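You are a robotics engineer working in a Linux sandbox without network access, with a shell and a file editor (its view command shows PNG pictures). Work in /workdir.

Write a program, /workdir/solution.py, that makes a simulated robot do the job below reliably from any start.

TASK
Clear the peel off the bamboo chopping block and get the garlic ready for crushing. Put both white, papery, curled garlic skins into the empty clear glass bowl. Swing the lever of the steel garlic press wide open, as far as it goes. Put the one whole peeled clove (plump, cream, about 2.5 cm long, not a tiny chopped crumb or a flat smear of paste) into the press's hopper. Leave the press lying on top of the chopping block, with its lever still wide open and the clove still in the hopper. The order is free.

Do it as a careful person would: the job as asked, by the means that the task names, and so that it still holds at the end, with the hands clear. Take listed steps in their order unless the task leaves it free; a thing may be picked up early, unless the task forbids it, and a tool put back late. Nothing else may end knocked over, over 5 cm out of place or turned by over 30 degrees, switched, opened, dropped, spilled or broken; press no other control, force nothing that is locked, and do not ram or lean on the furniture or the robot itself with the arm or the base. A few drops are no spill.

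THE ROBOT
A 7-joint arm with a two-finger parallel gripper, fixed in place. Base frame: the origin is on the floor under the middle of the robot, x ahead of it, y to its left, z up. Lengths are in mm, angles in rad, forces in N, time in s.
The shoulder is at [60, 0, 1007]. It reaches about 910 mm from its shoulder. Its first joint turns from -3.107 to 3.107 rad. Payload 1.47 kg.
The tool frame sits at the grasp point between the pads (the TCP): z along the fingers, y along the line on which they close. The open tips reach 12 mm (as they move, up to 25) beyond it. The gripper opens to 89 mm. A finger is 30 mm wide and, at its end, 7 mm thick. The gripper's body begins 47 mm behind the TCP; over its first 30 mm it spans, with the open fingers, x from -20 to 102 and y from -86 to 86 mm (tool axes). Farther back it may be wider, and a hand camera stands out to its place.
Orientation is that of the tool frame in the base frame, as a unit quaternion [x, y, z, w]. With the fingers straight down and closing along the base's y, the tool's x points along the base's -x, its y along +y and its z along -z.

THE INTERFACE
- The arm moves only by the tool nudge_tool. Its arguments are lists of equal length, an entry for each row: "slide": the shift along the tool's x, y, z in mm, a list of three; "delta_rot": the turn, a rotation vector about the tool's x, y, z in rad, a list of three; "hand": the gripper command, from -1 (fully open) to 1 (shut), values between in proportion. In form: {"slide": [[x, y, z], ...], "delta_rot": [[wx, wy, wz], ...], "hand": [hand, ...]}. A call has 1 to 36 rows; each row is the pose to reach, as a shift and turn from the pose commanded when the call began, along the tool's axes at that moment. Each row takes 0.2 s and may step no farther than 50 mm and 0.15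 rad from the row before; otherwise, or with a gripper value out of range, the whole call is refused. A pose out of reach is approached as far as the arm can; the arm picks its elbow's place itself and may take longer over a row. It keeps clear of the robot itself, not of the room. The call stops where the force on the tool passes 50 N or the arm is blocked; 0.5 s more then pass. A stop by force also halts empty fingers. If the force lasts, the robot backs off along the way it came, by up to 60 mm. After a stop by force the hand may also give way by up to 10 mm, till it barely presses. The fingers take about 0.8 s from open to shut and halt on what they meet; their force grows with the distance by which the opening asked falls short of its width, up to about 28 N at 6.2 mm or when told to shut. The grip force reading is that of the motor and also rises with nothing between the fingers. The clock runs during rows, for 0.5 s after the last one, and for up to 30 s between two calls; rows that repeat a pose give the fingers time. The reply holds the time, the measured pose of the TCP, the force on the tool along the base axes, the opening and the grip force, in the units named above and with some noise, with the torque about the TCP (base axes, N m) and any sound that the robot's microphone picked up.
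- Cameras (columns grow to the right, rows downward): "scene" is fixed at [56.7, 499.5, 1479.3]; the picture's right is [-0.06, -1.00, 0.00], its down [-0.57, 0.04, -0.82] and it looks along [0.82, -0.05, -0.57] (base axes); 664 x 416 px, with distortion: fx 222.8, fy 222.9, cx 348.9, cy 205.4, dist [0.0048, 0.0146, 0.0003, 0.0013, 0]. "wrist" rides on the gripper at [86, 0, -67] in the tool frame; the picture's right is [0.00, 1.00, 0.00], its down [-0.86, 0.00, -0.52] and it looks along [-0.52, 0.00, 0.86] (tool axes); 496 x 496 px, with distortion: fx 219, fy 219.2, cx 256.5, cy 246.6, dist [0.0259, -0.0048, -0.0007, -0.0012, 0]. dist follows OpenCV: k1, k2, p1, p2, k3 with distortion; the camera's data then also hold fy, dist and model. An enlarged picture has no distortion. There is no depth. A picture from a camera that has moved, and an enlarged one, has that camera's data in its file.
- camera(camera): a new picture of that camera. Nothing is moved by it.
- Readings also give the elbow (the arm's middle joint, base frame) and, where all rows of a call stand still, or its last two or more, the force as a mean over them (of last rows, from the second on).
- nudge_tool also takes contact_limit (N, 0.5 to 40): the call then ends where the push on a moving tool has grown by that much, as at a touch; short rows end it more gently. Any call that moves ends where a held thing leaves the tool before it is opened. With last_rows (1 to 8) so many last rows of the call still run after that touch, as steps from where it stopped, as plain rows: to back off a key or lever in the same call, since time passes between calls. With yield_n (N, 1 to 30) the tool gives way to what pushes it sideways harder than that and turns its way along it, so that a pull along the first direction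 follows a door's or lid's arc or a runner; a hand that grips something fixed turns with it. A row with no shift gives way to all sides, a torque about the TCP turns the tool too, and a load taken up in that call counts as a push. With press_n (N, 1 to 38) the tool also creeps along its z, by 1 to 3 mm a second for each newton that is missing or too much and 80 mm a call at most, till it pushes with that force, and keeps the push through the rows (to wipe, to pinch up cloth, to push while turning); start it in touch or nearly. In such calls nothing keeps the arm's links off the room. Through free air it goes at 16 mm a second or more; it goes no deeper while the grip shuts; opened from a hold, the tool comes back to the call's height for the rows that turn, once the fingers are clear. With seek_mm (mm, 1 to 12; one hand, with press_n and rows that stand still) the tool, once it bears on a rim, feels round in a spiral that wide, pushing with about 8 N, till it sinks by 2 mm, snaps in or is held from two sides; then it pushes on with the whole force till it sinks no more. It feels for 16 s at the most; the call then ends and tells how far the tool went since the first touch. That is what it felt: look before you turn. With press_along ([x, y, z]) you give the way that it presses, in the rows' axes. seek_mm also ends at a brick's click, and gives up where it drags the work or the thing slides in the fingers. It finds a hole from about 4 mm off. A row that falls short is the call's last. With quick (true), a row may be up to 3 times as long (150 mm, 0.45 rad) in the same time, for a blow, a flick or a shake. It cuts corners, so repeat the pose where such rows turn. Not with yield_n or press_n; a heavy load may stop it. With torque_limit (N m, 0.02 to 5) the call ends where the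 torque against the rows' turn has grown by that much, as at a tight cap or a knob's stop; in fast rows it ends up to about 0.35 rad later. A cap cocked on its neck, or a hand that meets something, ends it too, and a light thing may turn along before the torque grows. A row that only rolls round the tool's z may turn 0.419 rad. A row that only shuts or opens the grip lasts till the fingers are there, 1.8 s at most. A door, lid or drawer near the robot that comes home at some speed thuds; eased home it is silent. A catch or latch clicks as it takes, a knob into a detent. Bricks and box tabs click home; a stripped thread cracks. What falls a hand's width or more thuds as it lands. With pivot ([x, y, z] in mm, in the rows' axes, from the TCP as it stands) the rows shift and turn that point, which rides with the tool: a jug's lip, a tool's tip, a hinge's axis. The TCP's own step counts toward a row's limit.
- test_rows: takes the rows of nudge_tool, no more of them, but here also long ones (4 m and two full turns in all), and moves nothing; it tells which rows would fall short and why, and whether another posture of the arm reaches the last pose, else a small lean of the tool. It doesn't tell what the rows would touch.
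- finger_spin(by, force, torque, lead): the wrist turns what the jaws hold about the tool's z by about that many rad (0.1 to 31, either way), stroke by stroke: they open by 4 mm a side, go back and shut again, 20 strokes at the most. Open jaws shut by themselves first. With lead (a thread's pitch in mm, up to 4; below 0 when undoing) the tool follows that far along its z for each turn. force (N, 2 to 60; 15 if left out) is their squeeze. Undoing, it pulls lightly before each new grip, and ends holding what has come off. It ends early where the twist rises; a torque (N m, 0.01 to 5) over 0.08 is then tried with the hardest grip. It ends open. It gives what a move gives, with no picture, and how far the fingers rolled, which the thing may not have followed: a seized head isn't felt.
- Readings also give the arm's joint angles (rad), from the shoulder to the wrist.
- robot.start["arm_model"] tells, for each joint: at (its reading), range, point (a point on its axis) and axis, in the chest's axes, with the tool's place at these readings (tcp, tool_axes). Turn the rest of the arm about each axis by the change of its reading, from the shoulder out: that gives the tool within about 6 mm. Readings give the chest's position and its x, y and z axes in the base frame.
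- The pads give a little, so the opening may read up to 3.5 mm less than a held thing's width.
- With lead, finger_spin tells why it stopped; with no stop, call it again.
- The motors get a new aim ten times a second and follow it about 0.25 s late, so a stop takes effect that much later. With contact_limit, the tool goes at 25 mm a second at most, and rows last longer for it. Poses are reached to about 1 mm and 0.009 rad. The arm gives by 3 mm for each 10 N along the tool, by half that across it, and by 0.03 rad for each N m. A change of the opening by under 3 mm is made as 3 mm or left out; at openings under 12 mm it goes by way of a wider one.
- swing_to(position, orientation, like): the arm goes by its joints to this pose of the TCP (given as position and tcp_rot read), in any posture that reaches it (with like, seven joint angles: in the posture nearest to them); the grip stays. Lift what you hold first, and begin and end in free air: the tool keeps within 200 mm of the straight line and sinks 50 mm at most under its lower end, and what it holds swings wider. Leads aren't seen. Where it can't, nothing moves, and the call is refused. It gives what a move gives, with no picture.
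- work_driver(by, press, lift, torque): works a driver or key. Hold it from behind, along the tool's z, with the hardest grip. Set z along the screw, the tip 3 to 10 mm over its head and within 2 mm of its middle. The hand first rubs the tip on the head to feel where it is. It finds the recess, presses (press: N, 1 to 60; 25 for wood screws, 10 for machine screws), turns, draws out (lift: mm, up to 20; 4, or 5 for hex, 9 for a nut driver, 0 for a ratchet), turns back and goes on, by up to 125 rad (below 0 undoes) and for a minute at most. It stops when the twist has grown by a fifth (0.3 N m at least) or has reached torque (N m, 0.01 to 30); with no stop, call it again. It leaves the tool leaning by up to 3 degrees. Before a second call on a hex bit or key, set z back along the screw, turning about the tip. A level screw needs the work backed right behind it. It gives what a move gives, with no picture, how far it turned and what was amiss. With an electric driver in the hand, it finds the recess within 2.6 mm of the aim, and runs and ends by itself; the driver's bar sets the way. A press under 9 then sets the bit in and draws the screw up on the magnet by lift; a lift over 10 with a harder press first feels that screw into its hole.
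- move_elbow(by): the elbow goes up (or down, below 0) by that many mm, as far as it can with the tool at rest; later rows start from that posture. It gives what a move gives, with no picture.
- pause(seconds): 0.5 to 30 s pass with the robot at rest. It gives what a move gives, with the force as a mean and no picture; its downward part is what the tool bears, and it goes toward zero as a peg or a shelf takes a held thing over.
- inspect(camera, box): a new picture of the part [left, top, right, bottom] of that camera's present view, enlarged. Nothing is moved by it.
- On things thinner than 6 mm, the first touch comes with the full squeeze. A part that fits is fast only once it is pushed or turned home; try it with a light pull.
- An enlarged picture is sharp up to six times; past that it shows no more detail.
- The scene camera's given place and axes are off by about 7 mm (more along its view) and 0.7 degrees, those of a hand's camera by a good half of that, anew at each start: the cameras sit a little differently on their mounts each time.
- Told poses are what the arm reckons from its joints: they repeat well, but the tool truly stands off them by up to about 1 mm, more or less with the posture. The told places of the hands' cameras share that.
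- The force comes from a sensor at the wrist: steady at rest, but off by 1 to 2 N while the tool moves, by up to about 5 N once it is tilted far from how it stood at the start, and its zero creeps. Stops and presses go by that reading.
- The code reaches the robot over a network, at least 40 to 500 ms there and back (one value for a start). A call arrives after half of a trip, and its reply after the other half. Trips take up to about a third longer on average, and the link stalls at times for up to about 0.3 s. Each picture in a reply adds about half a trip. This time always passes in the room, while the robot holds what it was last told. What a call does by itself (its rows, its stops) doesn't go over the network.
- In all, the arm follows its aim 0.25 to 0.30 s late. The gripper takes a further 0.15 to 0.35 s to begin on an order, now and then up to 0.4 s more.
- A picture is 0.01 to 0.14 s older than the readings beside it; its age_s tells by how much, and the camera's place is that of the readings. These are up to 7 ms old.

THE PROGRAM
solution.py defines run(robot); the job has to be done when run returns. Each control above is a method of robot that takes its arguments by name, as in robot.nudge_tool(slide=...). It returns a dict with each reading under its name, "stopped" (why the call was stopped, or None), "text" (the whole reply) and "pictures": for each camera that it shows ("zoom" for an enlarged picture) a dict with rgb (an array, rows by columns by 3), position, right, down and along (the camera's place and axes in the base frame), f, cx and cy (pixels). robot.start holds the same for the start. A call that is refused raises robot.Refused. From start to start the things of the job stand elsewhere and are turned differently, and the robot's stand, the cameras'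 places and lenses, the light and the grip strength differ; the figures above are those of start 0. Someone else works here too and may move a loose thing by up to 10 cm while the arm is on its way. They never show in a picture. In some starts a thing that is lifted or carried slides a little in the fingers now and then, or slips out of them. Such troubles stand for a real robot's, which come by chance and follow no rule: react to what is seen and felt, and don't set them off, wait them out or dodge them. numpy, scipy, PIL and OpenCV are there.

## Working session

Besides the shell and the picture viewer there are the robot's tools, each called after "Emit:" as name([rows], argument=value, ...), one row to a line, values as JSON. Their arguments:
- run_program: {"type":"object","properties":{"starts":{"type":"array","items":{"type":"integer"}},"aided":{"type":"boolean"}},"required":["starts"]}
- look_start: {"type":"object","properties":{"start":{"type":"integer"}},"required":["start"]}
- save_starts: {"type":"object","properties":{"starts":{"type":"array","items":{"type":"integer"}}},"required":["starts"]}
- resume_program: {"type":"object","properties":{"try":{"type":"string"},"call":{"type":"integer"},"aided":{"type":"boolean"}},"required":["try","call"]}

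Start 0 reads:
time_s: 0.0
position: [383.3, -60.8, 1225.2]
tcp_rot: [0.0, 1.0, -0.001, 0.001]
ft_force: [0.0, 0.0, 0.0]
ft_torque: [0.0, 0.0, 0.0]
opening: 88.8
gripper_force: 0.1
joint angles: [-1.614, -0.691, 0.74, 1.599, 0.501, 2.033, 2.382]
elbow: [102.1, 154.9, 1257.9]
chest position: [0.0, -0.3, 1007.1]
chest axes: [[1.0, 0.0, 0.0], [0.0, 1.0, 0.0], [0.0, 0.0, 1.0]]
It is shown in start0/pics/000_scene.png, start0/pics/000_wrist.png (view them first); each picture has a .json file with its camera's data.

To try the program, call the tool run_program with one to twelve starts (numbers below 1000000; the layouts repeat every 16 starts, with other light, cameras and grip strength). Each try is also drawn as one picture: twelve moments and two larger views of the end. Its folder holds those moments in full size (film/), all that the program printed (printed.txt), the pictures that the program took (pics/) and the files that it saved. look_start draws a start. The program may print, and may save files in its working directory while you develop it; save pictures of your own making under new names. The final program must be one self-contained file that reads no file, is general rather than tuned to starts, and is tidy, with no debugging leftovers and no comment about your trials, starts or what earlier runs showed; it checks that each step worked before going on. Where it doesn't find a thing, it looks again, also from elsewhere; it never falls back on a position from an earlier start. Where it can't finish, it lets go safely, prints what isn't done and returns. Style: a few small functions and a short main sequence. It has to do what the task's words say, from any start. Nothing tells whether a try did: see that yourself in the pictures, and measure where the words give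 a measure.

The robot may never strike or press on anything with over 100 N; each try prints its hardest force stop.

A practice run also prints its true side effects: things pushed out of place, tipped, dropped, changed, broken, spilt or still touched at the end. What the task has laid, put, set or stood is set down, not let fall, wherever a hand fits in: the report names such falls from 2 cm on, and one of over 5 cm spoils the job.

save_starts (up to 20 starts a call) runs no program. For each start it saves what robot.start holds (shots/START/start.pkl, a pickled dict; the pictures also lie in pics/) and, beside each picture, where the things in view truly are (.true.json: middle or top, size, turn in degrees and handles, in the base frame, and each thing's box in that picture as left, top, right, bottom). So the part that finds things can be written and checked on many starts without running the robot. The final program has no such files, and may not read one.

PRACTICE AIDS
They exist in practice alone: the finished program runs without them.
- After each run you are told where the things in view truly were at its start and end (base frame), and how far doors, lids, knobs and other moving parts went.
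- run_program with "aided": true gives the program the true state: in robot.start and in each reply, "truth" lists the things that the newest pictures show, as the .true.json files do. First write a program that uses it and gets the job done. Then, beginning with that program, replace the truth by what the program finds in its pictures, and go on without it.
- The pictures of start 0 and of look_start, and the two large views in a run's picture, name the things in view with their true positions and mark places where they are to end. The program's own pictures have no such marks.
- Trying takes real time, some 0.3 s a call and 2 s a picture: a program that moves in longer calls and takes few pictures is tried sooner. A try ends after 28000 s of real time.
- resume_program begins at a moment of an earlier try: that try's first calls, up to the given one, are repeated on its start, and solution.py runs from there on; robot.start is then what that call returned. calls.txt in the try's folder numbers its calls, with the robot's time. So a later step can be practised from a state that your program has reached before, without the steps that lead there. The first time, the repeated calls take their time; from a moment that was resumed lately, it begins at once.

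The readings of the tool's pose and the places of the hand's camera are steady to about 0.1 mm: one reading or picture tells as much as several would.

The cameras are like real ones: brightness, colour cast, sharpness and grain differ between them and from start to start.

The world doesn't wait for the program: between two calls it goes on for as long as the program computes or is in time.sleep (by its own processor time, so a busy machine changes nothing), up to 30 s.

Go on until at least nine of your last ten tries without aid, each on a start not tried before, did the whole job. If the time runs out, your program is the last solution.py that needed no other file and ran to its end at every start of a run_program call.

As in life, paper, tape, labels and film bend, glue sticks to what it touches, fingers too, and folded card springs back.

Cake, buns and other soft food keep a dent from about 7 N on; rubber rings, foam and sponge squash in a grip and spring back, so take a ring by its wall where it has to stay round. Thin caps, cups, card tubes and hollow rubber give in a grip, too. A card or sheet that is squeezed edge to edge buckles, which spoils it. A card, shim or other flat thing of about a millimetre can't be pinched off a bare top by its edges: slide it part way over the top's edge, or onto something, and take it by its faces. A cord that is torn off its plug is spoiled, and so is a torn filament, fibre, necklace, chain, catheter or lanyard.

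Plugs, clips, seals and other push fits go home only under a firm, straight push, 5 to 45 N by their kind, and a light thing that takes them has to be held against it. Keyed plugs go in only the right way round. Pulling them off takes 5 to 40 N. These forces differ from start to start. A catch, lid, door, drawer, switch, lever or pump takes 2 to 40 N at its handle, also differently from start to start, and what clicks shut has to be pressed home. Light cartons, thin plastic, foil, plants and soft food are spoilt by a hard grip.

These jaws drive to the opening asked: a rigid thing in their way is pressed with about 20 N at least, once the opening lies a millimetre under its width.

```bash
cd /workdir; ls -laR . | head -50; cat start0/pics/*.json; nproc; free -g; python3 -V; pip list 2>/dev/null
```

```text
.:
total 16
drwxr-xr-x  4 agent agent 4096 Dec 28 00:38 .
drwxr-xr-x 22 root  root  4096 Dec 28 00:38 ..
drwxr-xr-x  2 agent agent 4096 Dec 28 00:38 pics
drwxr-xr-x  3 agent agent 4096 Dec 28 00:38 start0

./pics:
total 8
drwxr-xr-x 2 agent agent 4096 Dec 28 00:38 .
drwxr-xr-x 4 agent agent 4096 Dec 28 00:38 ..

./start0:
total 12
drwxr-xr-x 3 agent agent 4096 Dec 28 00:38 .
drwxr-xr-x 4 agent agent 4096 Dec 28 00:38 ..
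drwxr-xr-x 2 agent agent 4096 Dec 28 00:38 pics

./start0/pics:
total 740
drwxr-xr-x 2 agent agent   4096 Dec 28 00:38 .
drwxr-xr-x 3 agent agent   4096 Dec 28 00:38 ..
-rw-r--r-- 1 agent agent    272 Jan  1  1970 000_scene.json
-rw-r--r-- 1 agent agent 373928 Jan  1  1970 000_scene.png
-rw-r--r-- 1 agent agent    272 Jan  1  1970 000_wrist.json
-rw-r--r-- 1 agent agent 361904 Jan  1  1970 000_wrist.png
{"position": [56.7, 499.5, 1479.3], "right": [-0.0626, -0.998, 0.0], "down": [-0.5673, 0.0356, -0.8227], "along": [0.8211, -0.0515, -0.5684], "f": 222.8, "cx": 348.9, "cy": 205.4, "fy": 222.9, "dist": [0.0048, 0.0146, 0.0003, 0.0013, 0], "model": "radial", "age_s": 0.117}{"position": [296.8, -60.3, 1292.2], "right": [0.0013, 1.0, -0.0023], "down": [0.856, 0.0002, 0.5169], "along": [0.5169, -0.0026, -0.856], "f": 219.0, "cx": 256.5, "cy": 246.6, "fy": 219.2, "dist": [0.0259, -0.0048, -0.0007, -0.0012, 0], "model": "radial", "age_s": 0.029}2
               total        used        free      shared  buff/cache   available
Mem:               3           0           3           0           0           3
Swap:              0           0           0
Python 3.13.15
```

View /workdir/start0/pics/000_scene.png

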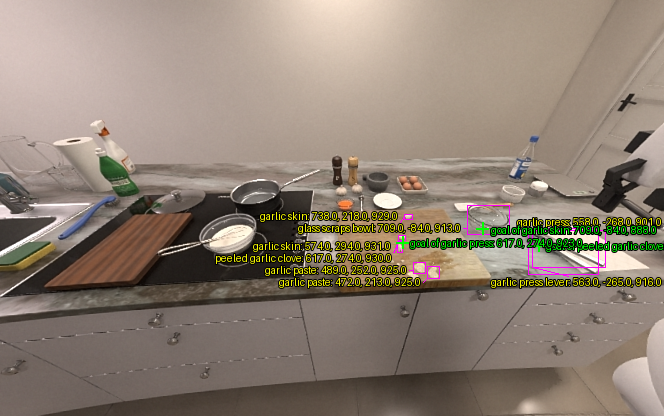

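View /workdir/start0/pics/000_wrist.png

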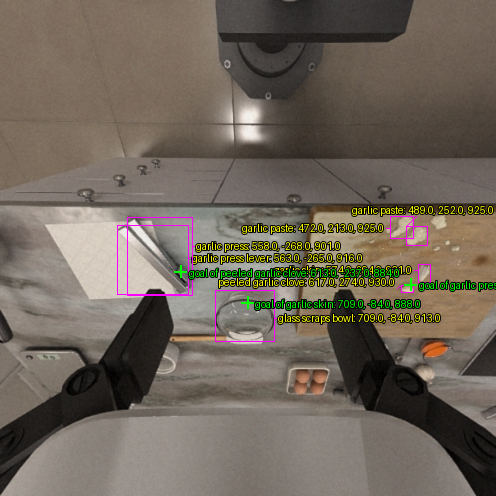

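Emit:
save_starts(starts=[0,1,2,3,4,5,6,7,8,9,10,11,12,13,14,15])

```text
shots/0: start.pkl, pics/000_scene.true.json, pics/000_wrist.true.json
shots/1: start.pkl, pics/000_scene.true.json, pics/000_wrist.true.json
shots/2: start.pkl, pics/000_scene.true.json, pics/000_wrist.true.json
shots/3: start.pkl, pics/000_scene.true.json, pics/000_wrist.true.json
shots/4: start.pkl, pics/000_scene.true.json, pics/000_wrist.true.json
shots/5: start.pkl, pics/000_scene.true.json, pics/000_wrist.true.json
shots/6: start.pkl, pics/000_scene.true.json, pics/000_wrist.true.json
shots/7: start.pkl, pics/000_scene.true.json, pics/000_wrist.true.json
shots/8: start.pkl, pics/000_scene.true.json, pics/000_wrist.true.json
shots/9: start.pkl, pics/000_scene.true.json, pics/000_wrist.true.json
shots/10: start.pkl, pics/000_scene.true.json, pics/000_wrist.true.json
shots/11: start.pkl, pics/000_scene.true.json, pics/000_wrist.true.json
shots/12: start.pkl, pics/000_scene.true.json, pics/000_wrist.true.json
shots/13: start.pkl, pics/000_scene.true.json, pics/000_wrist.true.json
shots/14: start.pkl, pics/000_scene.true.json, pics/000_wrist.true.json
shots/15: start.pkl, pics/000_scene.true.json, pics/000_wrist.true.json
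```

```bash
cd /workdir; python3 - <<'E'
from PIL import Image
W=Image.new('RGB',(496*4,496*2))
for s in range(8):
    W.paste(Image.open(f'shots/{s}/pics/000_wrist.png').resize((496,496)),(s%4*496,s//4*496))
W.save('tmp/w0.png')
W=Image.new('RGB',(664*3,416*3))
for s in range(9):
    W.paste(Image.open(f'shots/{s}/pics/000_scene.png').resize((664,416)),(s%3*664,s//3*416))
W.save('tmp/s0.png')
E
```

```text
(no output)
```

View /workdir/tmp/w0.png

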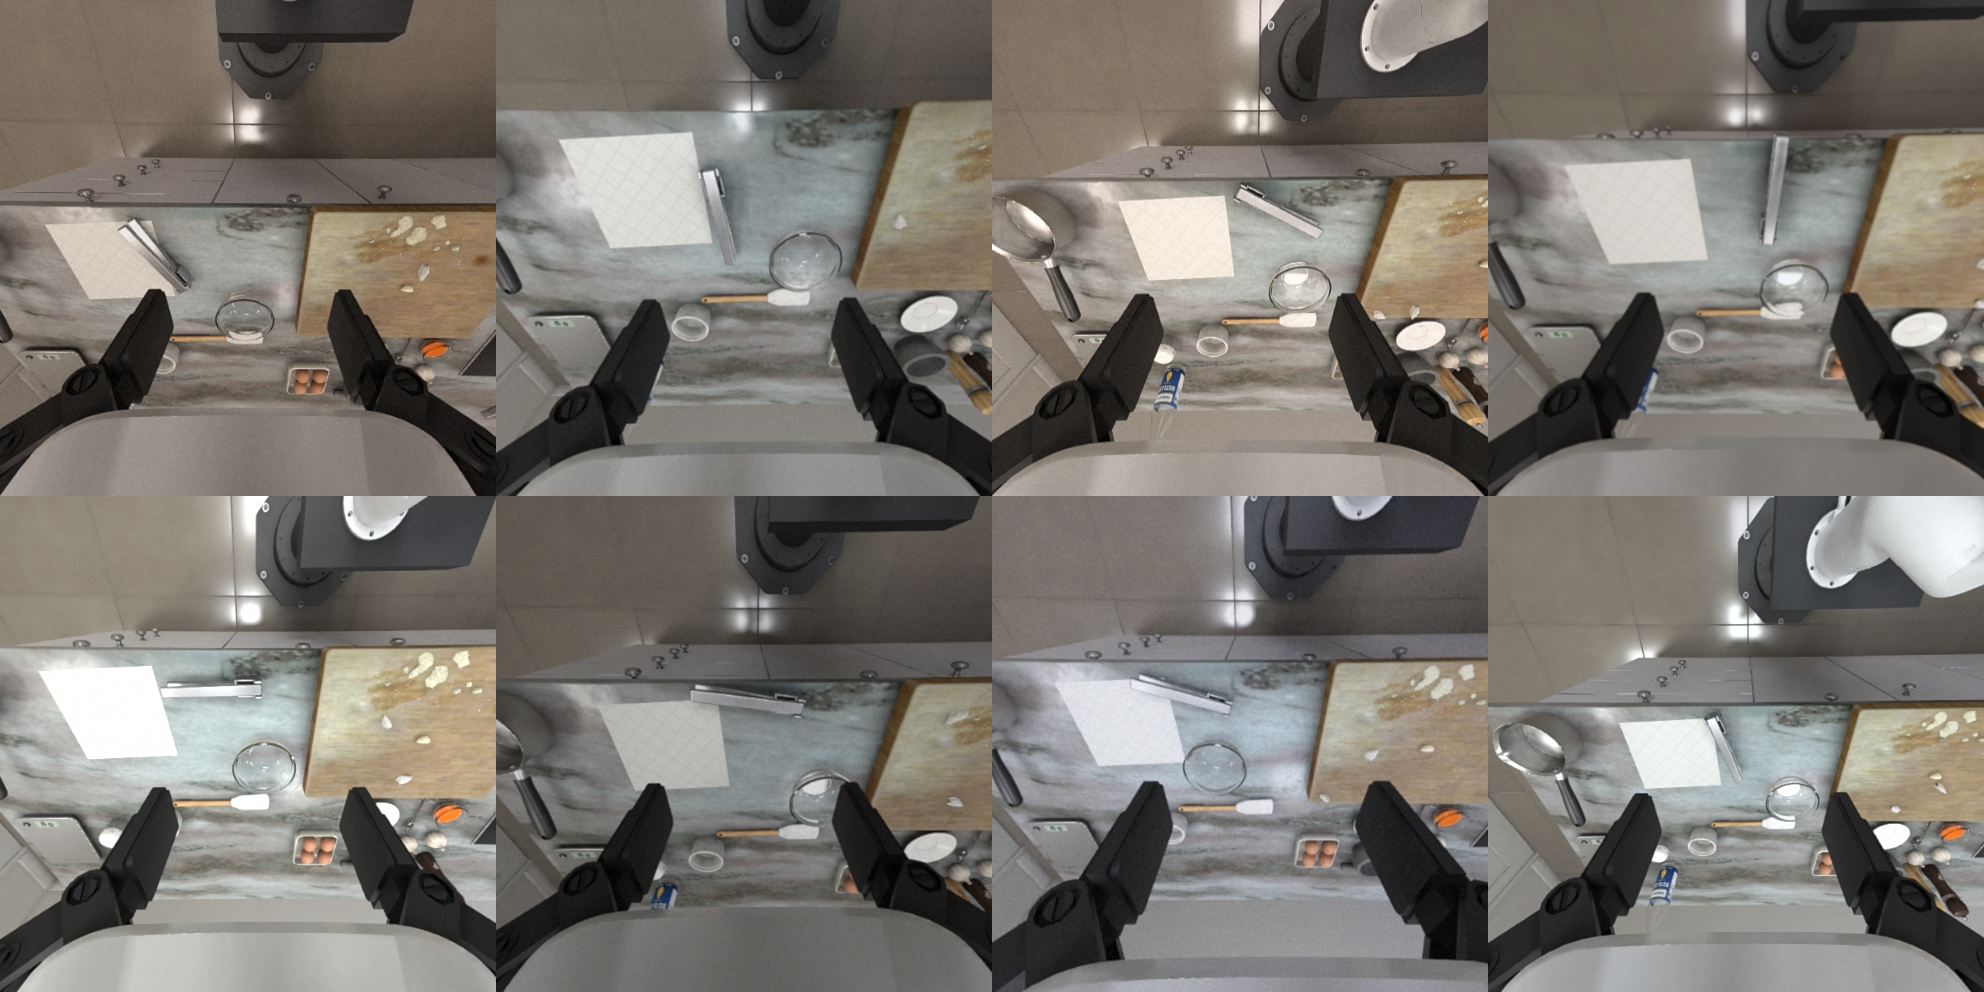

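View /workdir/tmp/s0.png

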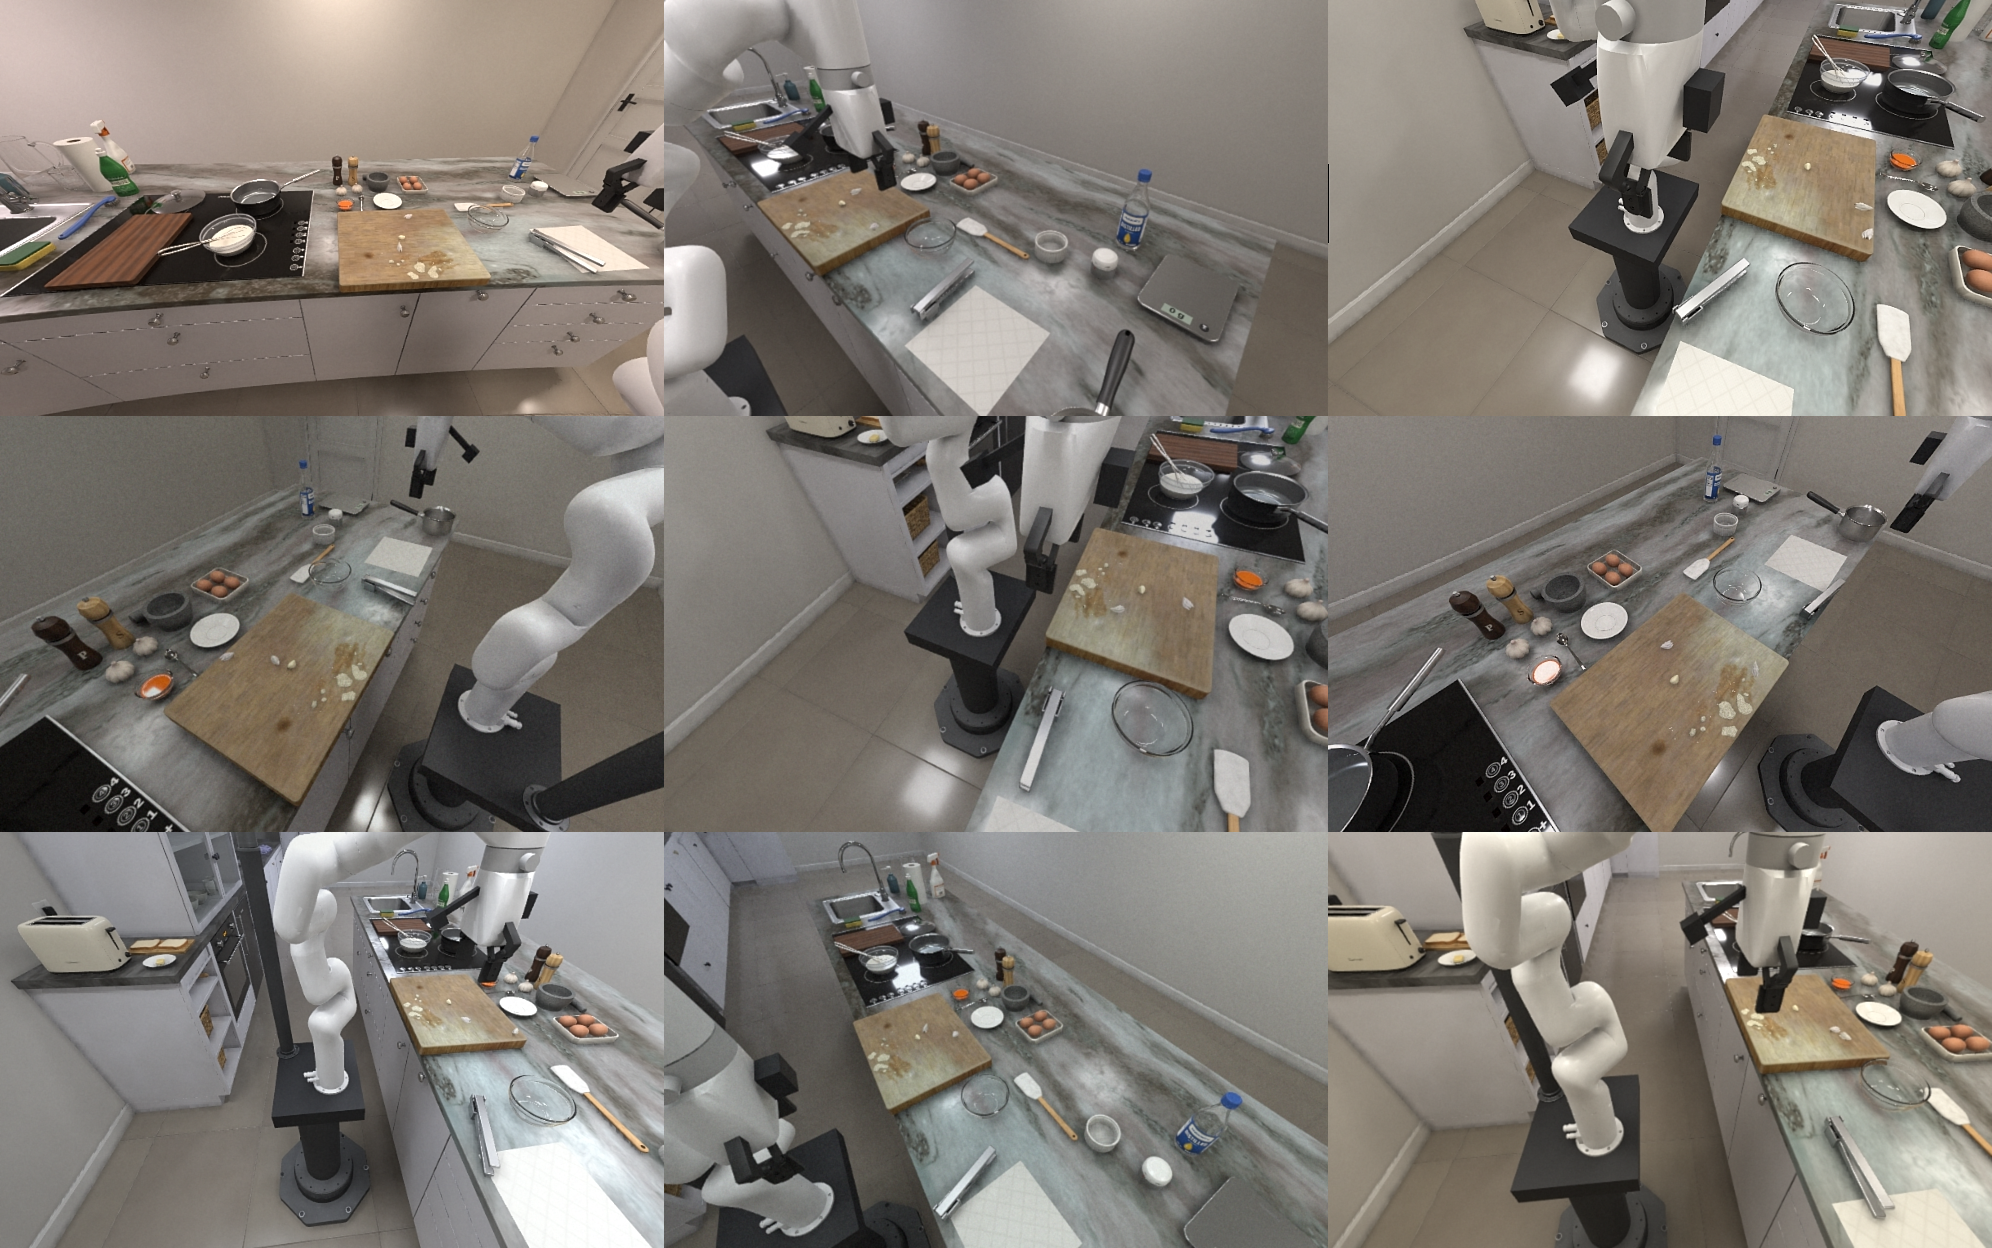

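```bash
cd /workdir; mkdir -p dev; cat > dev/base0.py <<'E'
import numpy as np, cv2, pickle, time
from scipy.spatial.transform import Rotation as Rot

class Arm:
    def __init__(s, robot):
        s.r=robot; s.last=robot.start; s.hand=-1.0
    @property
    def p(s): return np.array(s.last['position'],float)
    @property
    def R(s): return Rot.from_quat(s.last['tcp_rot']).as_matrix()
    def path(s, poses, hand=None, step=40., turn=0.13, hold=0, **kw):
        if hand is not None: s.hand=hand
        pts=[]; p,R=s.p,s.R
        for q,Q in poses:
            q=np.array(q,float); rv=Rot.from_matrix(R.T@Q).as_rotvec()
            n=max(1,int(np.ceil(max(np.linalg.norm(q-p)/step,np.linalg.norm(rv)/turn))))
            pts+=[(p+(q-p)*k/n,R@Rot.from_rotvec(rv*k/n).as_matrix()) for k in range(1,n+1)]
            p,R=q,Q
        pts+=[pts[-1]]*hold
        while pts:
            c,pts=pts[:36],pts[36:]
            p,R=s.p,s.R
            s.last=s.r.nudge_tool(slide=[(R.T@(q-p)).tolist() for q,Q in c],delta_rot=[Rot.from_matrix(R.T@Q).as_rotvec().tolist() for q,Q in c],hand=[s.hand]*len(c),**kw)
            if s.last['stopped']: print('STOP',s.last['stopped']); break
        return s.last
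    def go(s,p,R=None,**kw): return s.path([(p,s.R if R is None else R)],**kw)

def down(yaw,pitch=0.):
    """yaw: heading in which the camera looks; pitch>0 swings fingers forward"""
    R=np.array([[-1,0,0],[0,1,0],[0,0,-1.]])
    return Rot.from_euler('z',yaw).as_matrix()@Rot.from_euler('y',-pitch).as_matrix()@R
def T(d,name): return [t for t in d['truth'] if t['name']==name]
def show(a,tag=''):
    l=a.last; print(tag,l['time_s'],l['position'],l['tcp_rot'],'F',l['ft_force'],'T',l['ft_torque'],'o',l['opening'],l['gripper_force'],l['stopped'])
E
cat dev/base0.py > solution.py; cat >> solution.py <<'E'
def run(robot):
    a=Arm(robot)
    print(robot.start.keys()); print(robot.start['truth'])
    pr=T(robot.start,'garlic press')[0]; c=np.array(pr['centre']); yaw=np.radians(pr['yaw'])
    t=time.time()
    r=a.go(c+[0,0,150],down(0)); print(r['text'],r.keys(),r['pictures'].keys(),time.time()-t)
    r=robot.camera(camera='wrist'); print(r['text'],r.keys(),r['pictures'].keys())
    for y,pit,h in [(0,0,60),(yaw+np.pi/2,0,50),(yaw+np.pi/2,0.6,50),(yaw+np.pi,0,50)]:
        y=(y+np.pi)%(2*np.pi)-np.pi
        d=np.array([np.cos(y),np.sin(y),0])
        a.go(c+[0,0,h]-d*(30+pit*100),down(y,pit)); show(a)
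        r=robot.camera(camera='wrist')
        r=robot.inspect(camera='wrist',box=[100,100,400,400]); print(r['text'],{k:{a:b if a!='rgb' else b.shape for a,b in v.items()} for k,v in r['pictures'].items()})
E
```

```text
(no output)
```

Emit:
run_program(starts=[4], aided=true)

```text
start 4: the program ran to its end; ended at 12 s after 14 calls; force stops 0; side effects: garlic press lever was not taken as far as it goes; picture: runs/002_start4/film.png
truly, at the start (base frame, mm): garlic skin middle [576.0, 123.0, 929.0], turned -41.0 degrees; glass scraps bowl middle [536.0, -205.0, 913.0], turned 70.0 degrees; garlic skin middle [426.0, 36.0, 931.0], turned 40.0 degrees; garlic press lever middle [366.0, -301.0, 916.0], turned to -0.0 degrees (shut 0.0, open 140.0); peeled garlic clove middle [467.0, 124.0, 930.0], turned -90.0 degrees; garlic press hopper top [364.0, -243.0, 885.0], turned -89.0 degrees; garlic press middle [366.0, -306.0, 901.0], turned -89.0 degrees; chopping block top top [468.0, 124.0, 923.0], turned -90.0 degrees; crumb of garlic middle [328.0, 43.0, 925.0], turned -90.0 degrees; garlic paste middle [322.0, 63.0, 925.0]
truly, at the end (base frame, mm): garlic skin middle [576.0, 123.0, 929.0], turned -41.0 degrees; glass scraps bowl middle [536.0, -205.0, 913.0], turned 70.0 degrees; garlic skin middle [426.0, 36.0, 931.0], turned 40.0 degrees; garlic press lever middle [366.0, -301.0, 916.0], turned to -0.0 degrees (shut 0.0, open 140.0); peeled garlic clove middle [467.0, 124.0, 930.0], turned -90.0 degrees; garlic press middle [366.0, -306.0, 901.0], turned -89.0 degrees; chopping block top top [468.0, 124.0, 923.0], turned -90.0 degrees; kitchen paper sheet middle [440.0, -530.0, 880.0], its own corners [[329.0, -426.0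, 880.0], [341.0, -645.0, 880.0], [550.0, -634.0, 880.0], [539.0, -415.0, 880.0]], 100% lying open; silicone spatula middle [695.0, -320.0, 886.0], turned 91.0 degrees; garlic paste middle [322.0, 63.0, 925.0]; garlic paste middle [339.0, 102.0, 925.0]
truly, parts that move: garlic press lever turns from 0 (shut) to 140 (open) degrees: -0 at the start, -0 to -0 on the way, -0 at the end; top utensil unit drawer slides from 0 (shut) to 475 (open) mm: 0 at the start, 0 to 0 on the way, 0 at the end
}]
time_s: 1.9
position: [365.3, -305.8, 1050.7]
tcp_rot: [0.001, 1.0, 0.001, 0.0]
ft_force: [-0.2, 0.0, 0.2]
ft_torque: [-0.01, -0.03, 0.01]
opening: 88.8
gripper_force: 0.0
joint angles: [-0.611, -0.162, -0.161, 1.972, -0.026, 1.33, 2.379]
elbow: [57.9, -9.2, 1304.9]
joints allow a turn about the tool's z of: [0.698, -5.411]
chest position: [0.0, 0.0, 1007.1]
chest axes: [[1.0, 0.0, 0.0], [0.0, 1.0, 0.0], [0.0, 0.0, 1.0]] dict_keys(['stopped', 'text', 'time_s', 'position', 'tcp_rot', 'ft_force', 'ft_torque', 'opening', 'gripper_force', 'joint angles', 'elbow', "joints allow a turn about the tool's z of", 'chest position', 'chest axes', 'truth', 'pictures']) dict_keys([]) 1.4875359535217285
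taken dict_keys(['stopped', 'text', 'taken', 'truth', 'pictures']) dict_keys(['wrist'])
 3.5 [336.3, -306.5, 961.4] [0.001, 1.0, 0.0, 0.001] F [0.0, -0.2, 0.1] T [0.04, -0.01, -0.01] o 88.8 0.1 None
1.67 times; it has an f, cx and cy of its own {'zoom': {'position': array([ 249.9, -305.4, 1029.3]), 'right': array([ 0.e+00,  1.e+00, -7.e-04]), 'down': array([8.550e-01, 3.000e-04, 5.187e-01]), 'along': array([ 5.187e-01, -7.000e-04, -8.550e-01]), 'f': 366.2, 'cx': 257.8, 'cy': 242.0, 'age_s': 0.02, 'rgb': (496, 496, 3)}}
 5.0 [336.2, -306.5, 950.8] [-0.01, 1.0, -0.003, -0.003] F [0.0, 0.4, 0.0] T [-0.06, 0.0, -0.02] o 88.8 0.0 None
1.67 times; it has an f, cx and cy of its own {'zoom': {'position': array([ 250. , -307. , 1019.7]), 'right': array([-0.0216,  0.9998, -0.0064]), 'down': array([0.8579, 0.0219, 0.5134]), 'along': array([ 0.5134,  0.0056, -0.8581]), 'f': 366.2, 'cx': 257.8, 'cy': 242.0, 'age_s': 0.03, 'rgb': (496, 496, 3)}}
 7.4 [276.2, -308.0, 951.0] [-0.008, 0.955, 0.004, 0.296] F [0.4, -0.5, -0.6] T [0.07, 0.01, 0.08] o 88.8 0.0 None
1.67 times; it has an f, cx and cy of its own {'zoom': {'position': array([ 166.6, -309.2,  957.2]), 'right': array([-0.0194,  0.9998,  0.003 ]), 'down': array([0.4115, 0.0053, 0.9114]), 'along': array([ 0.9112,  0.019 , -0.4115]), 'f': 366.2, 'cx': 257.8, 'cy': 242.0, 'age_s': 0.034, 'rgb': (496, 496, 3)}}
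 11.3 [366.8, -334.8, 951.3] [0.714, -0.7, -0.001, -0.001] F [-0.3, -0.1, -0.1] T [0.01, -0.06, 0.0] o 88.8 0.1 None
1.67 times; it has an f, cx and cy of its own {'zoom': {'position': array([ 367.8, -421.4, 1019. ]), 'right': array([-0.9998, -0.0194, -0.0013]), 'down': array([-0.0173,  0.855 ,  0.5184]), 'along': array([-0.0089,  0.5183, -0.8552]), 'f': 366.2, 'cx': 257.8, 'cy': 242.0, 'age_s': 0.032, 'rgb': (496, 496, 3)}}
```

```bash
cd /workdir; ls runs/002_start4 runs/002_start4/*/; cat runs/002_start4/calls.txt; cat > dev/mont.py <<'E'
import sys
from PIL import Image
out,cols=sys.argv[1],int(sys.argv[2]); fs=sys.argv[3:]
ims=[Image.open(f).convert('RGB') for f in fs]
w=max(i.width for i in ims);h=max(i.height for i in ims)
W=Image.new('RGB',(w*cols,h*((len(ims)+cols-1)//cols)))
for k,i in enumerate(ims): W.paste(i,(k%cols*w,k//cols*h))
W.save(out)
E
python3 dev/mont.py tmp/m.png 2 runs/002_start4/pics/*zoom*.png
```

```text
runs/002_start4:
calls.txt
film
film.png
pics
printed.txt
solution.py

runs/002_start4/film/:
00_0s.png
01_0s.png
02_5s.png
03_5s.png
04_5s.png
05_5s.png
06_11s.png
07_11s.png
08_11s.png
09_11s.png
10_12s.png
11_12s.png

runs/002_start4/pics/:
000_scene.json
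000_scene.png
000_wrist.json
000_wrist.png
002_wrist.json
002_wrist.png
004_wrist.json
004_wrist.png
005_zoom.json
005_zoom.png
008_wrist.json
008_wrist.png
009_zoom.json
009_zoom.png
011_wrist.json
011_wrist.png
012_zoom.json
012_zoom.png
015_wrist.json
015_wrist.png
016_zoom.json
016_zoom.png
1 1.9 s nudge_tool
2 2.1 s camera
3 3.5 s nudge_tool
4 3.7 s camera
5 4.0 s inspect
6 5.0 s nudge_tool
7 5.2 s camera
8 5.5 s inspect
9 7.4 s nudge_tool
10 7.6 s camera
11 7.8 s inspect
12 11.3 s nudge_tool
13 11.5 s camera
14 11.7 s inspect
```

View /workdir/tmp/m.png

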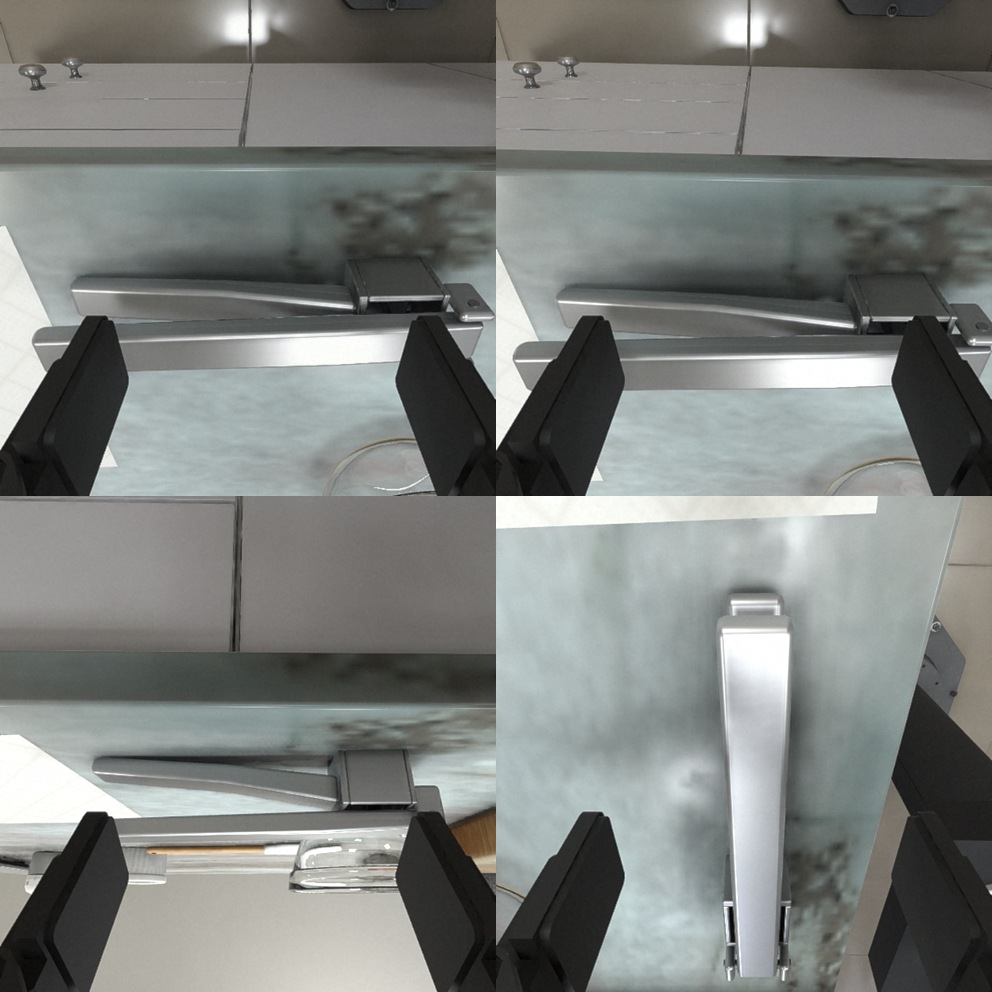

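View /workdir/runs/002_start4/film.png

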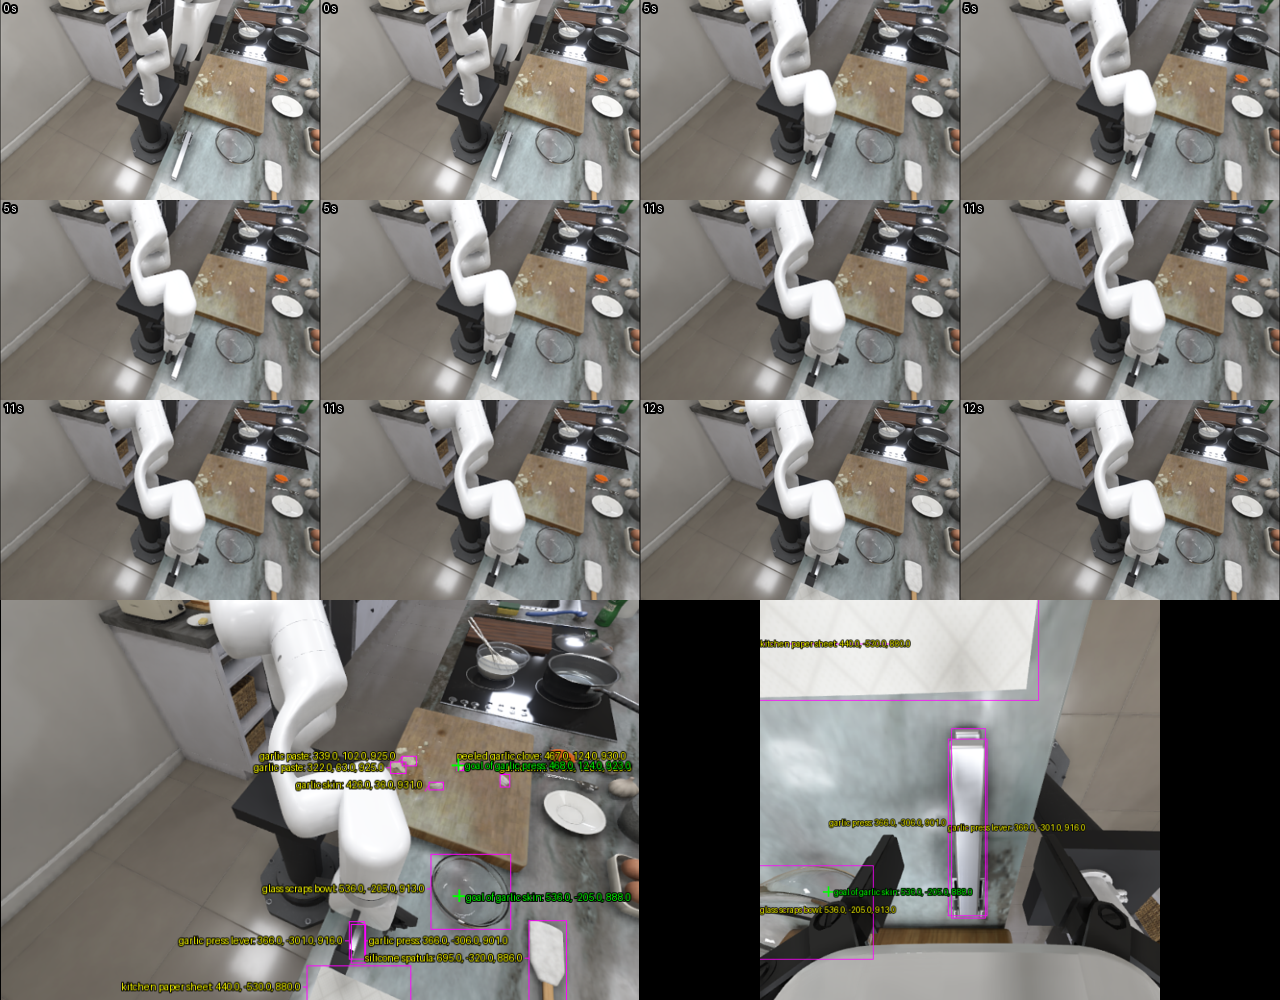

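```bash
cd /workdir; cat runs/002_start4/printed.txt | head -3 | cut -c1-600; cat dev/base0.py > solution.py; cat >> solution.py <<'E'
def H(o): return float(np.clip(1-2*o/89.,-1,1))
def wrap(a): return (a+np.pi)%(2*np.pi)-np.pi
def u(y): return np.array([np.cos(y),np.sin(y),0])
def zoom(robot,p,half):
    c=robot.camera(camera='wrist')['pictures']['wrist']
    d=np.array(p)-c['position']; z=d@c['along']
    x=c['cx']+c['f']*(d@c['right'])/z; y=c['cy']+c['f']*(d@c['down'])/z; h=half*c['f']/z
    x=np.clip(x,h,496-h); y=np.clip(y,h,496-h)
    return robot.inspect(camera='wrist',box=[int(x-h),int(y-h),int(x+h),int(y+h)])
def run(robot):
    a=Arm(robot)
    pr=T(robot.start,'garlic press')[0]; c=np.array(pr['centre']); yaw=np.radians(pr['yaw'])
    hop=np.array(T(robot.start,'garlic press hopper')[0]['top'])
    blk=np.array(T(robot.start,'chopping block top')[0]['top'])
    g=hop+u(yaw)*8; g[2]=880+25+6
    y=wrap(yaw+np.pi)
    a.go(g+[0,0,100],down(y),hand=H(60)); show(a)
    a.go(g,down(y),step=20,contact_limit=10); show(a)
    print(robot.pause(seconds=0.5)['ft_force'])
    a.go(g,down(y),hand=1,hold=4); show(a)
    a.go(g+[0,0,80],down(y),step=15); show(a)
    r=robot.pause(seconds=1); print(r['ft_force'],r['ft_torque'])
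    r=robot.camera(camera='wrist'); print(T(r,'garlic press'))
    q=blk+[50,-90,31]
    a.go(q+[0,0,37],down(0),step=20,turn=0.08); show(a)
    r=robot.camera(camera='wrist'); print(T(r,'garlic press'))
    a.go(q+[0,0,-4],down(0),step=5,contact_limit=5); show(a)
    a.go(a.p,hand=H(60),hold=3); show(a)
    a.go(q+[0,0,100],down(0)); show(a)
    r=robot.camera(camera='wrist'); print(r['truth'])
E
```

```text
dict_keys(['stopped', 'text', 'time_s', 'position', 'tcp_rot', 'ft_force', 'ft_torque', 'opening', 'gripper_force', 'joint angles', 'elbow', 'chest position', 'chest axes', 'truth', 'pictures', 'arm_model'])
[{'name': 'garlic skin', 'centre': [576.0, 123.0, 929.0], 'size': [35.0, 21.0, 13.0], 'yaw': -41.0, 'tilt': 0, 'foot_top_z': [923.0, 936.0]}, {'name': 'glass scraps bowl', 'centre': [536.0, -205.0, 913.0], 'size': [140.0, 140.0, 65.0], 'yaw': 70.0, 'tilt': 0, 'foot_top_z': [880.0, 945.0]}, {'name': 'garlic skin', 'centre': [426.0, 36.0, 931.0], 'size': [37.0, 17.0, 16.0], 'yaw': 40.0, 'tilt': 0, 'foot_top_z': [923.0, 939.0]}, {'name': 'garlic press lever', 'centre': [366.0, -301.0, 916.0], 'handles': [[368.0, -374.0, 920.0]], 'moves': 'turns', 'axis': [-1.0, -0.03, 0.0], 'pivot': [364.0, -218.
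time_s: 1.9
```

Emit:
run_program(starts=[4], aided=true)

```text
start 4: the program ran to its end; ended at 27 s after 13 calls; force stops 0; side effects: garlic press lever was not taken as far as it goes; picture: runs/003_start4/film.png
truly, at the start (base frame, mm): garlic skin middle [576.0, 123.0, 929.0], turned -41.0 degrees; glass scraps bowl middle [536.0, -205.0, 913.0], turned 70.0 degrees; garlic skin middle [426.0, 36.0, 931.0], turned 40.0 degrees; garlic press lever middle [366.0, -301.0, 916.0], turned to -0.0 degrees (shut 0.0, open 140.0); peeled garlic clove middle [467.0, 124.0, 930.0], turned -90.0 degrees; garlic press hopper top [364.0, -243.0, 885.0], turned -89.0 degrees; garlic press middle [366.0, -306.0, 901.0], turned -89.0 degrees; chopping block top top [468.0, 124.0, 923.0], turned -90.0 degrees; crumb of garlic middle [328.0, 43.0, 925.0], turned -90.0 degrees; garlic paste middle [322.0, 63.0, 925.0]
truly, at the end (base frame, mm): garlic skin middle [576.0, 123.0, 929.0], turned -41.0 degrees; glass scraps bowl middle [536.0, -205.0, 913.0], turned 70.0 degrees; garlic skin middle [429.0, 35.0, 931.0], turned 41.0 degrees; garlic press lever middle [471.0, 34.0, 967.0], turned to -0.0 degrees (shut 0.0, open 140.0); peeled garlic clove middle [467.0, 124.0, 930.0], turned -90.0 degrees; garlic press hopper top [525.0, 34.0, 929.0], turned -180.0 degrees; garlic press middle [464.0, 34.0, 952.0], turned -180.0 degrees; chopping block top top [468.0, 124.0, 923.0], turned -90.0 degrees; bamboo chopping block middle [468.0, 124.0, 901.0], turned -90.0 degrees; crumb of garlic middle [366.0, 148.0, 926.0], turned -90.0 degrees; garlic paste middle [339.0, 102.0, 925.0]; garlic paste middle [322.0, 63.0, 925.0]; crumb of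 garlic middle [365.0, 183.0, 927.0], turned -90.0 degrees; garlic paste middle [310.0, 131.0, 924.0]; saucer middle [745.0, 115.0, 890.0], turned -90.0 degrees; teaspoon middle [740.0, 235.0, 887.0], turned -6.0 degrees
truly, parts that move: garlic press lever turns from 0 (shut) to 140 (open) degrees: -0 at the start, -0 to -0 on the way, -0 at the end
, 1.0, 0.0, 0.001] F [-0.5, -0.3, -0.1] T [0.06, -0.08, -0.01] o 59.5 0.0 None
[{'name': 'garlic skin', 'centre': [576.0, 123.0, 929.0], 'size': [35.0, 21.0, 13.0], 'yaw': -41.0, 'tilt': 0, 'foot_top_z': [923.0, 936.0]}, {'name': 'glass scraps bowl', 'centre': [536.0, -205.0, 913.0], 'size': [140.0, 140.0, 65.0], 'yaw': 70.0, 'tilt': 0, 'foot_top_z': [880.0, 945.0]}, {'name': 'garlic skin', 'centre': [429.0, 35.0, 931.0], 'size': [37.0, 17.0, 16.0], 'yaw': 41.0, 'tilt': 0, 'foot_top_z': [923.0, 939.0]}, {'name': 'garlic press lever', 'centre': [471.0, 34.0, 967.0], 'handles': [[398.0, 34.0, 977.0]], 'moves': 'turns', 'axis': [0.0, 1.0, 0.0], 'pivot': [553.0, 34.0, 958.0], 'now': -0.0, 'shut_open': [0.0, 140.0]}, {'name': 'peeled garlic clove', 'centre': [467.0, 124.0, 930.0], 'size': [25.0, 17.0, 14.0], 'yaw': -90.0, 'tilt': 0, 'foot_top_z': [923.0, 937.0]}, {'name': 'garlic press hopper', 'top': [525.0, 34.0, 929.0], 'size': [32.0, 28.0], 'yaw': -180.0}, {'name': 'garlic press', 'centre': [464.0, 34.0, 952.0], 'size': [190.0, 34.0, 42.0], 'yaw': -180.0, 'tilt': 6, 'foot_top_z': [922.0, 982.0]}, {'name': 'chopping block top', 'top': [468.0, 124.0, 923.0], 'size': [410.0, 310.0], 'yaw': -90.0}, {'name': 'bamboo chopping block', 'centre': [468.0, 124.0, 901.0], 'size': [450.0, 350.0, 43.0], 'yaw': -90.0, 'tilt': 0, 'foot_top_z': [880.0, 923.0]}, {'name': 'crumb of garlic', 'centre': [366.0, 148.0, 926.0], 'size': [13.0,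 10.0, 5.0], 'yaw': -90.0, 'tilt': 0, 'foot_top_z': [923.0, 928.0]}, {'name': 'garlic paste', 'centre': [339.0, 102.0, 925.0], 'corners': [[355.0, 104.0, 925.0], [336.0, 115.0, 925.0], [321.0, 101.0, 923.0], [339.0, 84.0, 923.0]], 'top_z': 928.0}, {'name': 'garlic paste', 'centre': [322.0, 63.0, 925.0], 'corners': [[338.0, 53.0, 924.0], [328.0, 76.0, 924.0], [303.0, 72.0, 925.0], [311.0, 56.0, 924.0]], 'top_z': 927.0}, {'name': 'crumb of garlic', 'centre': [365.0, 183.0, 927.0], 'size': [17.0, 13.0, 7.0], 'yaw': -90.0, 'tilt': 0, 'foot_top_z': [923.0, 930.0]}, {'name': 'garlic paste', 'centre': [310.0, 131.0, 924.0], 'corners': [[324.0, 133.0, 925.0], [318.0, 142.0, 924.0], [297.0, 133.0, 924.0], [304.0, 118.0, 923.0]], 'top_z': 927.0}, {'name': 'saucer', 'centre': [745.0, 115.0, 890.0], 'size': [130.0, 128.0, 20.0], 'yaw': -90.0, 'tilt': 0, 'foot_top_z': [880.0, 900.0]}, {'name': 'teaspoon', 'centre': [740.0, 235.0, 887.0], 'size': [140.0, 29.0, 14.0], 'yaw': -6.0, 'tilt': 0, 'foot_top_z': [880.0, 894.0], 'handles': [[721.0, 237.0, 887.0]]}]
```

```bash
cd /workdir; cut -c1-260 runs/003_start4/printed.txt
```

```text
 3.2 [363.9, -251.4, 1010.3] [0.716, -0.698, -0.001, 0.001] F [0.1, 0.4, -0.1] T [-0.05, 0.0, 0.0] o 60.0 0.1 None
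 8.0 [364.1, -250.6, 911.1] [0.712, -0.702, -0.001, 0.001] F [-0.2, -0.1, 0.1] T [0.01, -0.03, 0.01] o 60.0 0.1 None
[-0.1, -0.1, 0.0]
 11.4 [364.4, -250.7, 911.6] [0.712, -0.702, 0.001, -0.003] F [-0.3, 0.6, 0.3] T [0.12, 0.01, -0.02] o 34.0 27.5 None
 13.4 [363.7, -251.0, 990.6] [0.712, -0.702, -0.001, -0.001] F [0.3, -0.2, -2.2] T [0.13, 0.04, 0.0] o 34.0 27.6 None
[-0.1, -0.1, -2.3] [0.11, -0.02, 0.0]
[{'name': 'garlic press', 'centre': [365.0, -307.0, 980.0], 'size': [190.0, 34.0, 42.0], 'yaw': -89.0, 'tilt': 0, 'foot_top_z': [959.0, 1002.0]}]
 20.6 [517.5, 34.4, 989.3] [-0.001, 1.0, -0.002, -0.002] F [0.1, 0.3, -2.2] T [-0.04, -0.11, 0.0] o 34.0 27.6 None
[{'name': 'garlic press', 'centre': [462.0, 34.0, 979.0], 'size': [190.0, 34.0, 42.0], 'yaw': -180.0, 'tilt': 0, 'foot_top_z': [957.0, 1000.0]}]
STOP stopped in row 8: the force on the tool changed by as much as was asked; the commanded pose now lies on the row's line, as far along as the tool got
 23.4 [517.9, 34.9, 956.9] [-0.003, 1.0, -0.002, -0.004] F [-0.5, 0.3, 1.0] T [0.02, 0.05, 0.0] o 34.0 27.3 stopped in row 8: the force on the tool changed by as much as was asked; the commanded pose now lies on the row's line, as far along as the tool got
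 25.7 [518.0, 33.8, 956.9] [-0.003, 1.0, 0.0, 0.0] F [-0.1, 0.1, -0.1] T [-0.02, -0.02, 0.0] o 59.5 0.0 None
 27.1 [517.8, 34.3, 1054.3] [0.002, 1.0, 0.0, 0.001] F [-0.5, -0.3, -0.1] T [0.06, -0.08, -0.01] o 59.5 0.0 None
[{'name': 'garlic skin', 'centre': [576.0, 123.0, 929.0], 'size': [35.0, 21.0, 13.0], 'yaw': -41.0, 'tilt': 0, 'foot_top_z': [923.0, 936.0]}, {'name': 'glass scraps bowl', 'centre': [536.0, -205.0, 913.0], 'size': [140.0, 140.0, 65.0], 'yaw': 70.0, 'tilt': 0, 
```

```bash
cd /workdir; cat >> dev/base0.py <<'E'
def H(o): return float(np.clip(1-2*o/89.,-1,1))
def wrap(a): return (a+np.pi)%(2*np.pi)-np.pi
def u(y): return np.array([np.cos(y),np.sin(y),0])
def zoom(robot,p,half):
    c=robot.camera(camera='wrist')['pictures']['wrist']
    d=np.array(p)-c['position']; z=d@c['along']
    x=c['cx']+c['f']*(d@c['right'])/z; y=c['cy']+c['f']*(d@c['down'])/z; h=half*c['f']/z
    x=np.clip(x,h,496-h); y=np.clip(y,h,496-h)
    return robot.inspect(camera='wrist',box=[int(x-h),int(y-h),int(x+h),int(y+h)])
def st(robot):
    r=robot.camera(camera='wrist')
    for t in T(r,'garlic press'): print('  press',t['centre'],t['yaw'],t['tilt'],t['foot_top_z'],end='')
    for t in T(r,'garlic press lever'): print('  lever',t['now'],t['pivot'],end='')
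    print(); return r
E
cat dev/base0.py > solution.py; cat >> solution.py <<'E'
def run(robot):
    a=Arm(robot)
    pr=T(robot.start,'garlic press')[0]; c=np.array(pr['centre']); yaw=np.radians(pr['yaw'])
    hop=np.array(T(robot.start,'garlic press hopper')[0]['top'])
    blk=np.array(T(robot.start,'chopping block top')[0]['top'])
    g=hop+u(yaw)*8; g[2]=880+25+6
    y=wrap(yaw+np.pi)
    a.go(g+[0,0,100],down(y),hand=H(60))
    a.go(g,down(y),step=20)
    a.go(g,down(y),hand=1,hold=4)
    a.go(g+[0,0,80],down(y),step=15)
    q=blk+[50,110,31]
    a.go(q+[0,0,37],down(0),step=20,turn=0.08)
    a.go(q+[0,0,-4],down(0),step=5,contact_limit=5)
    a.go(a.p,hand=H(60),hold=3)
    a.go(q+[0,0,100],down(0))
    r=st(robot)
    piv=np.array(T(r,'garlic press lever')[0]['pivot'])
    def pose(ang,pitch,r=140,h=18):
        # ang: lever angle, pitch: tool pitch
        ang=np.radians(ang); pitch=np.radians(pitch)
        R=down(0,pitch); e=np.array([-np.cos(ang),0,np.sin(ang)])
        return piv+e*r-R[:,2]*h,R
    for a0,a1,p0 in [(0,50,25),(50,100,25),(100,141,25)]:
        p,R=pose(a0,p0)
        a.go(p-R[:,2]*50,R,hand=H(45))
        a.go(p,R,step=15); show(a); st(robot)
        a.go(p,R,hand=1,hold=4); show(a)
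        for b in np.linspace(a0,a1,4)[1:]:
            a.path([pose(x,p0-(x-a0)) for x in np.linspace(b-(a1-a0)/3,b,5)[1:]]); show(a); st(robot)
        a.go(a.p,hand=H(45),hold=4); show(a); st(robot)
        a.go(a.p-a.R[:,2]*50); r=st(robot)
        if abs(T(r,'garlic press lever')[0]['now']-a1)>10: break
E
```

```text
(no output)
```

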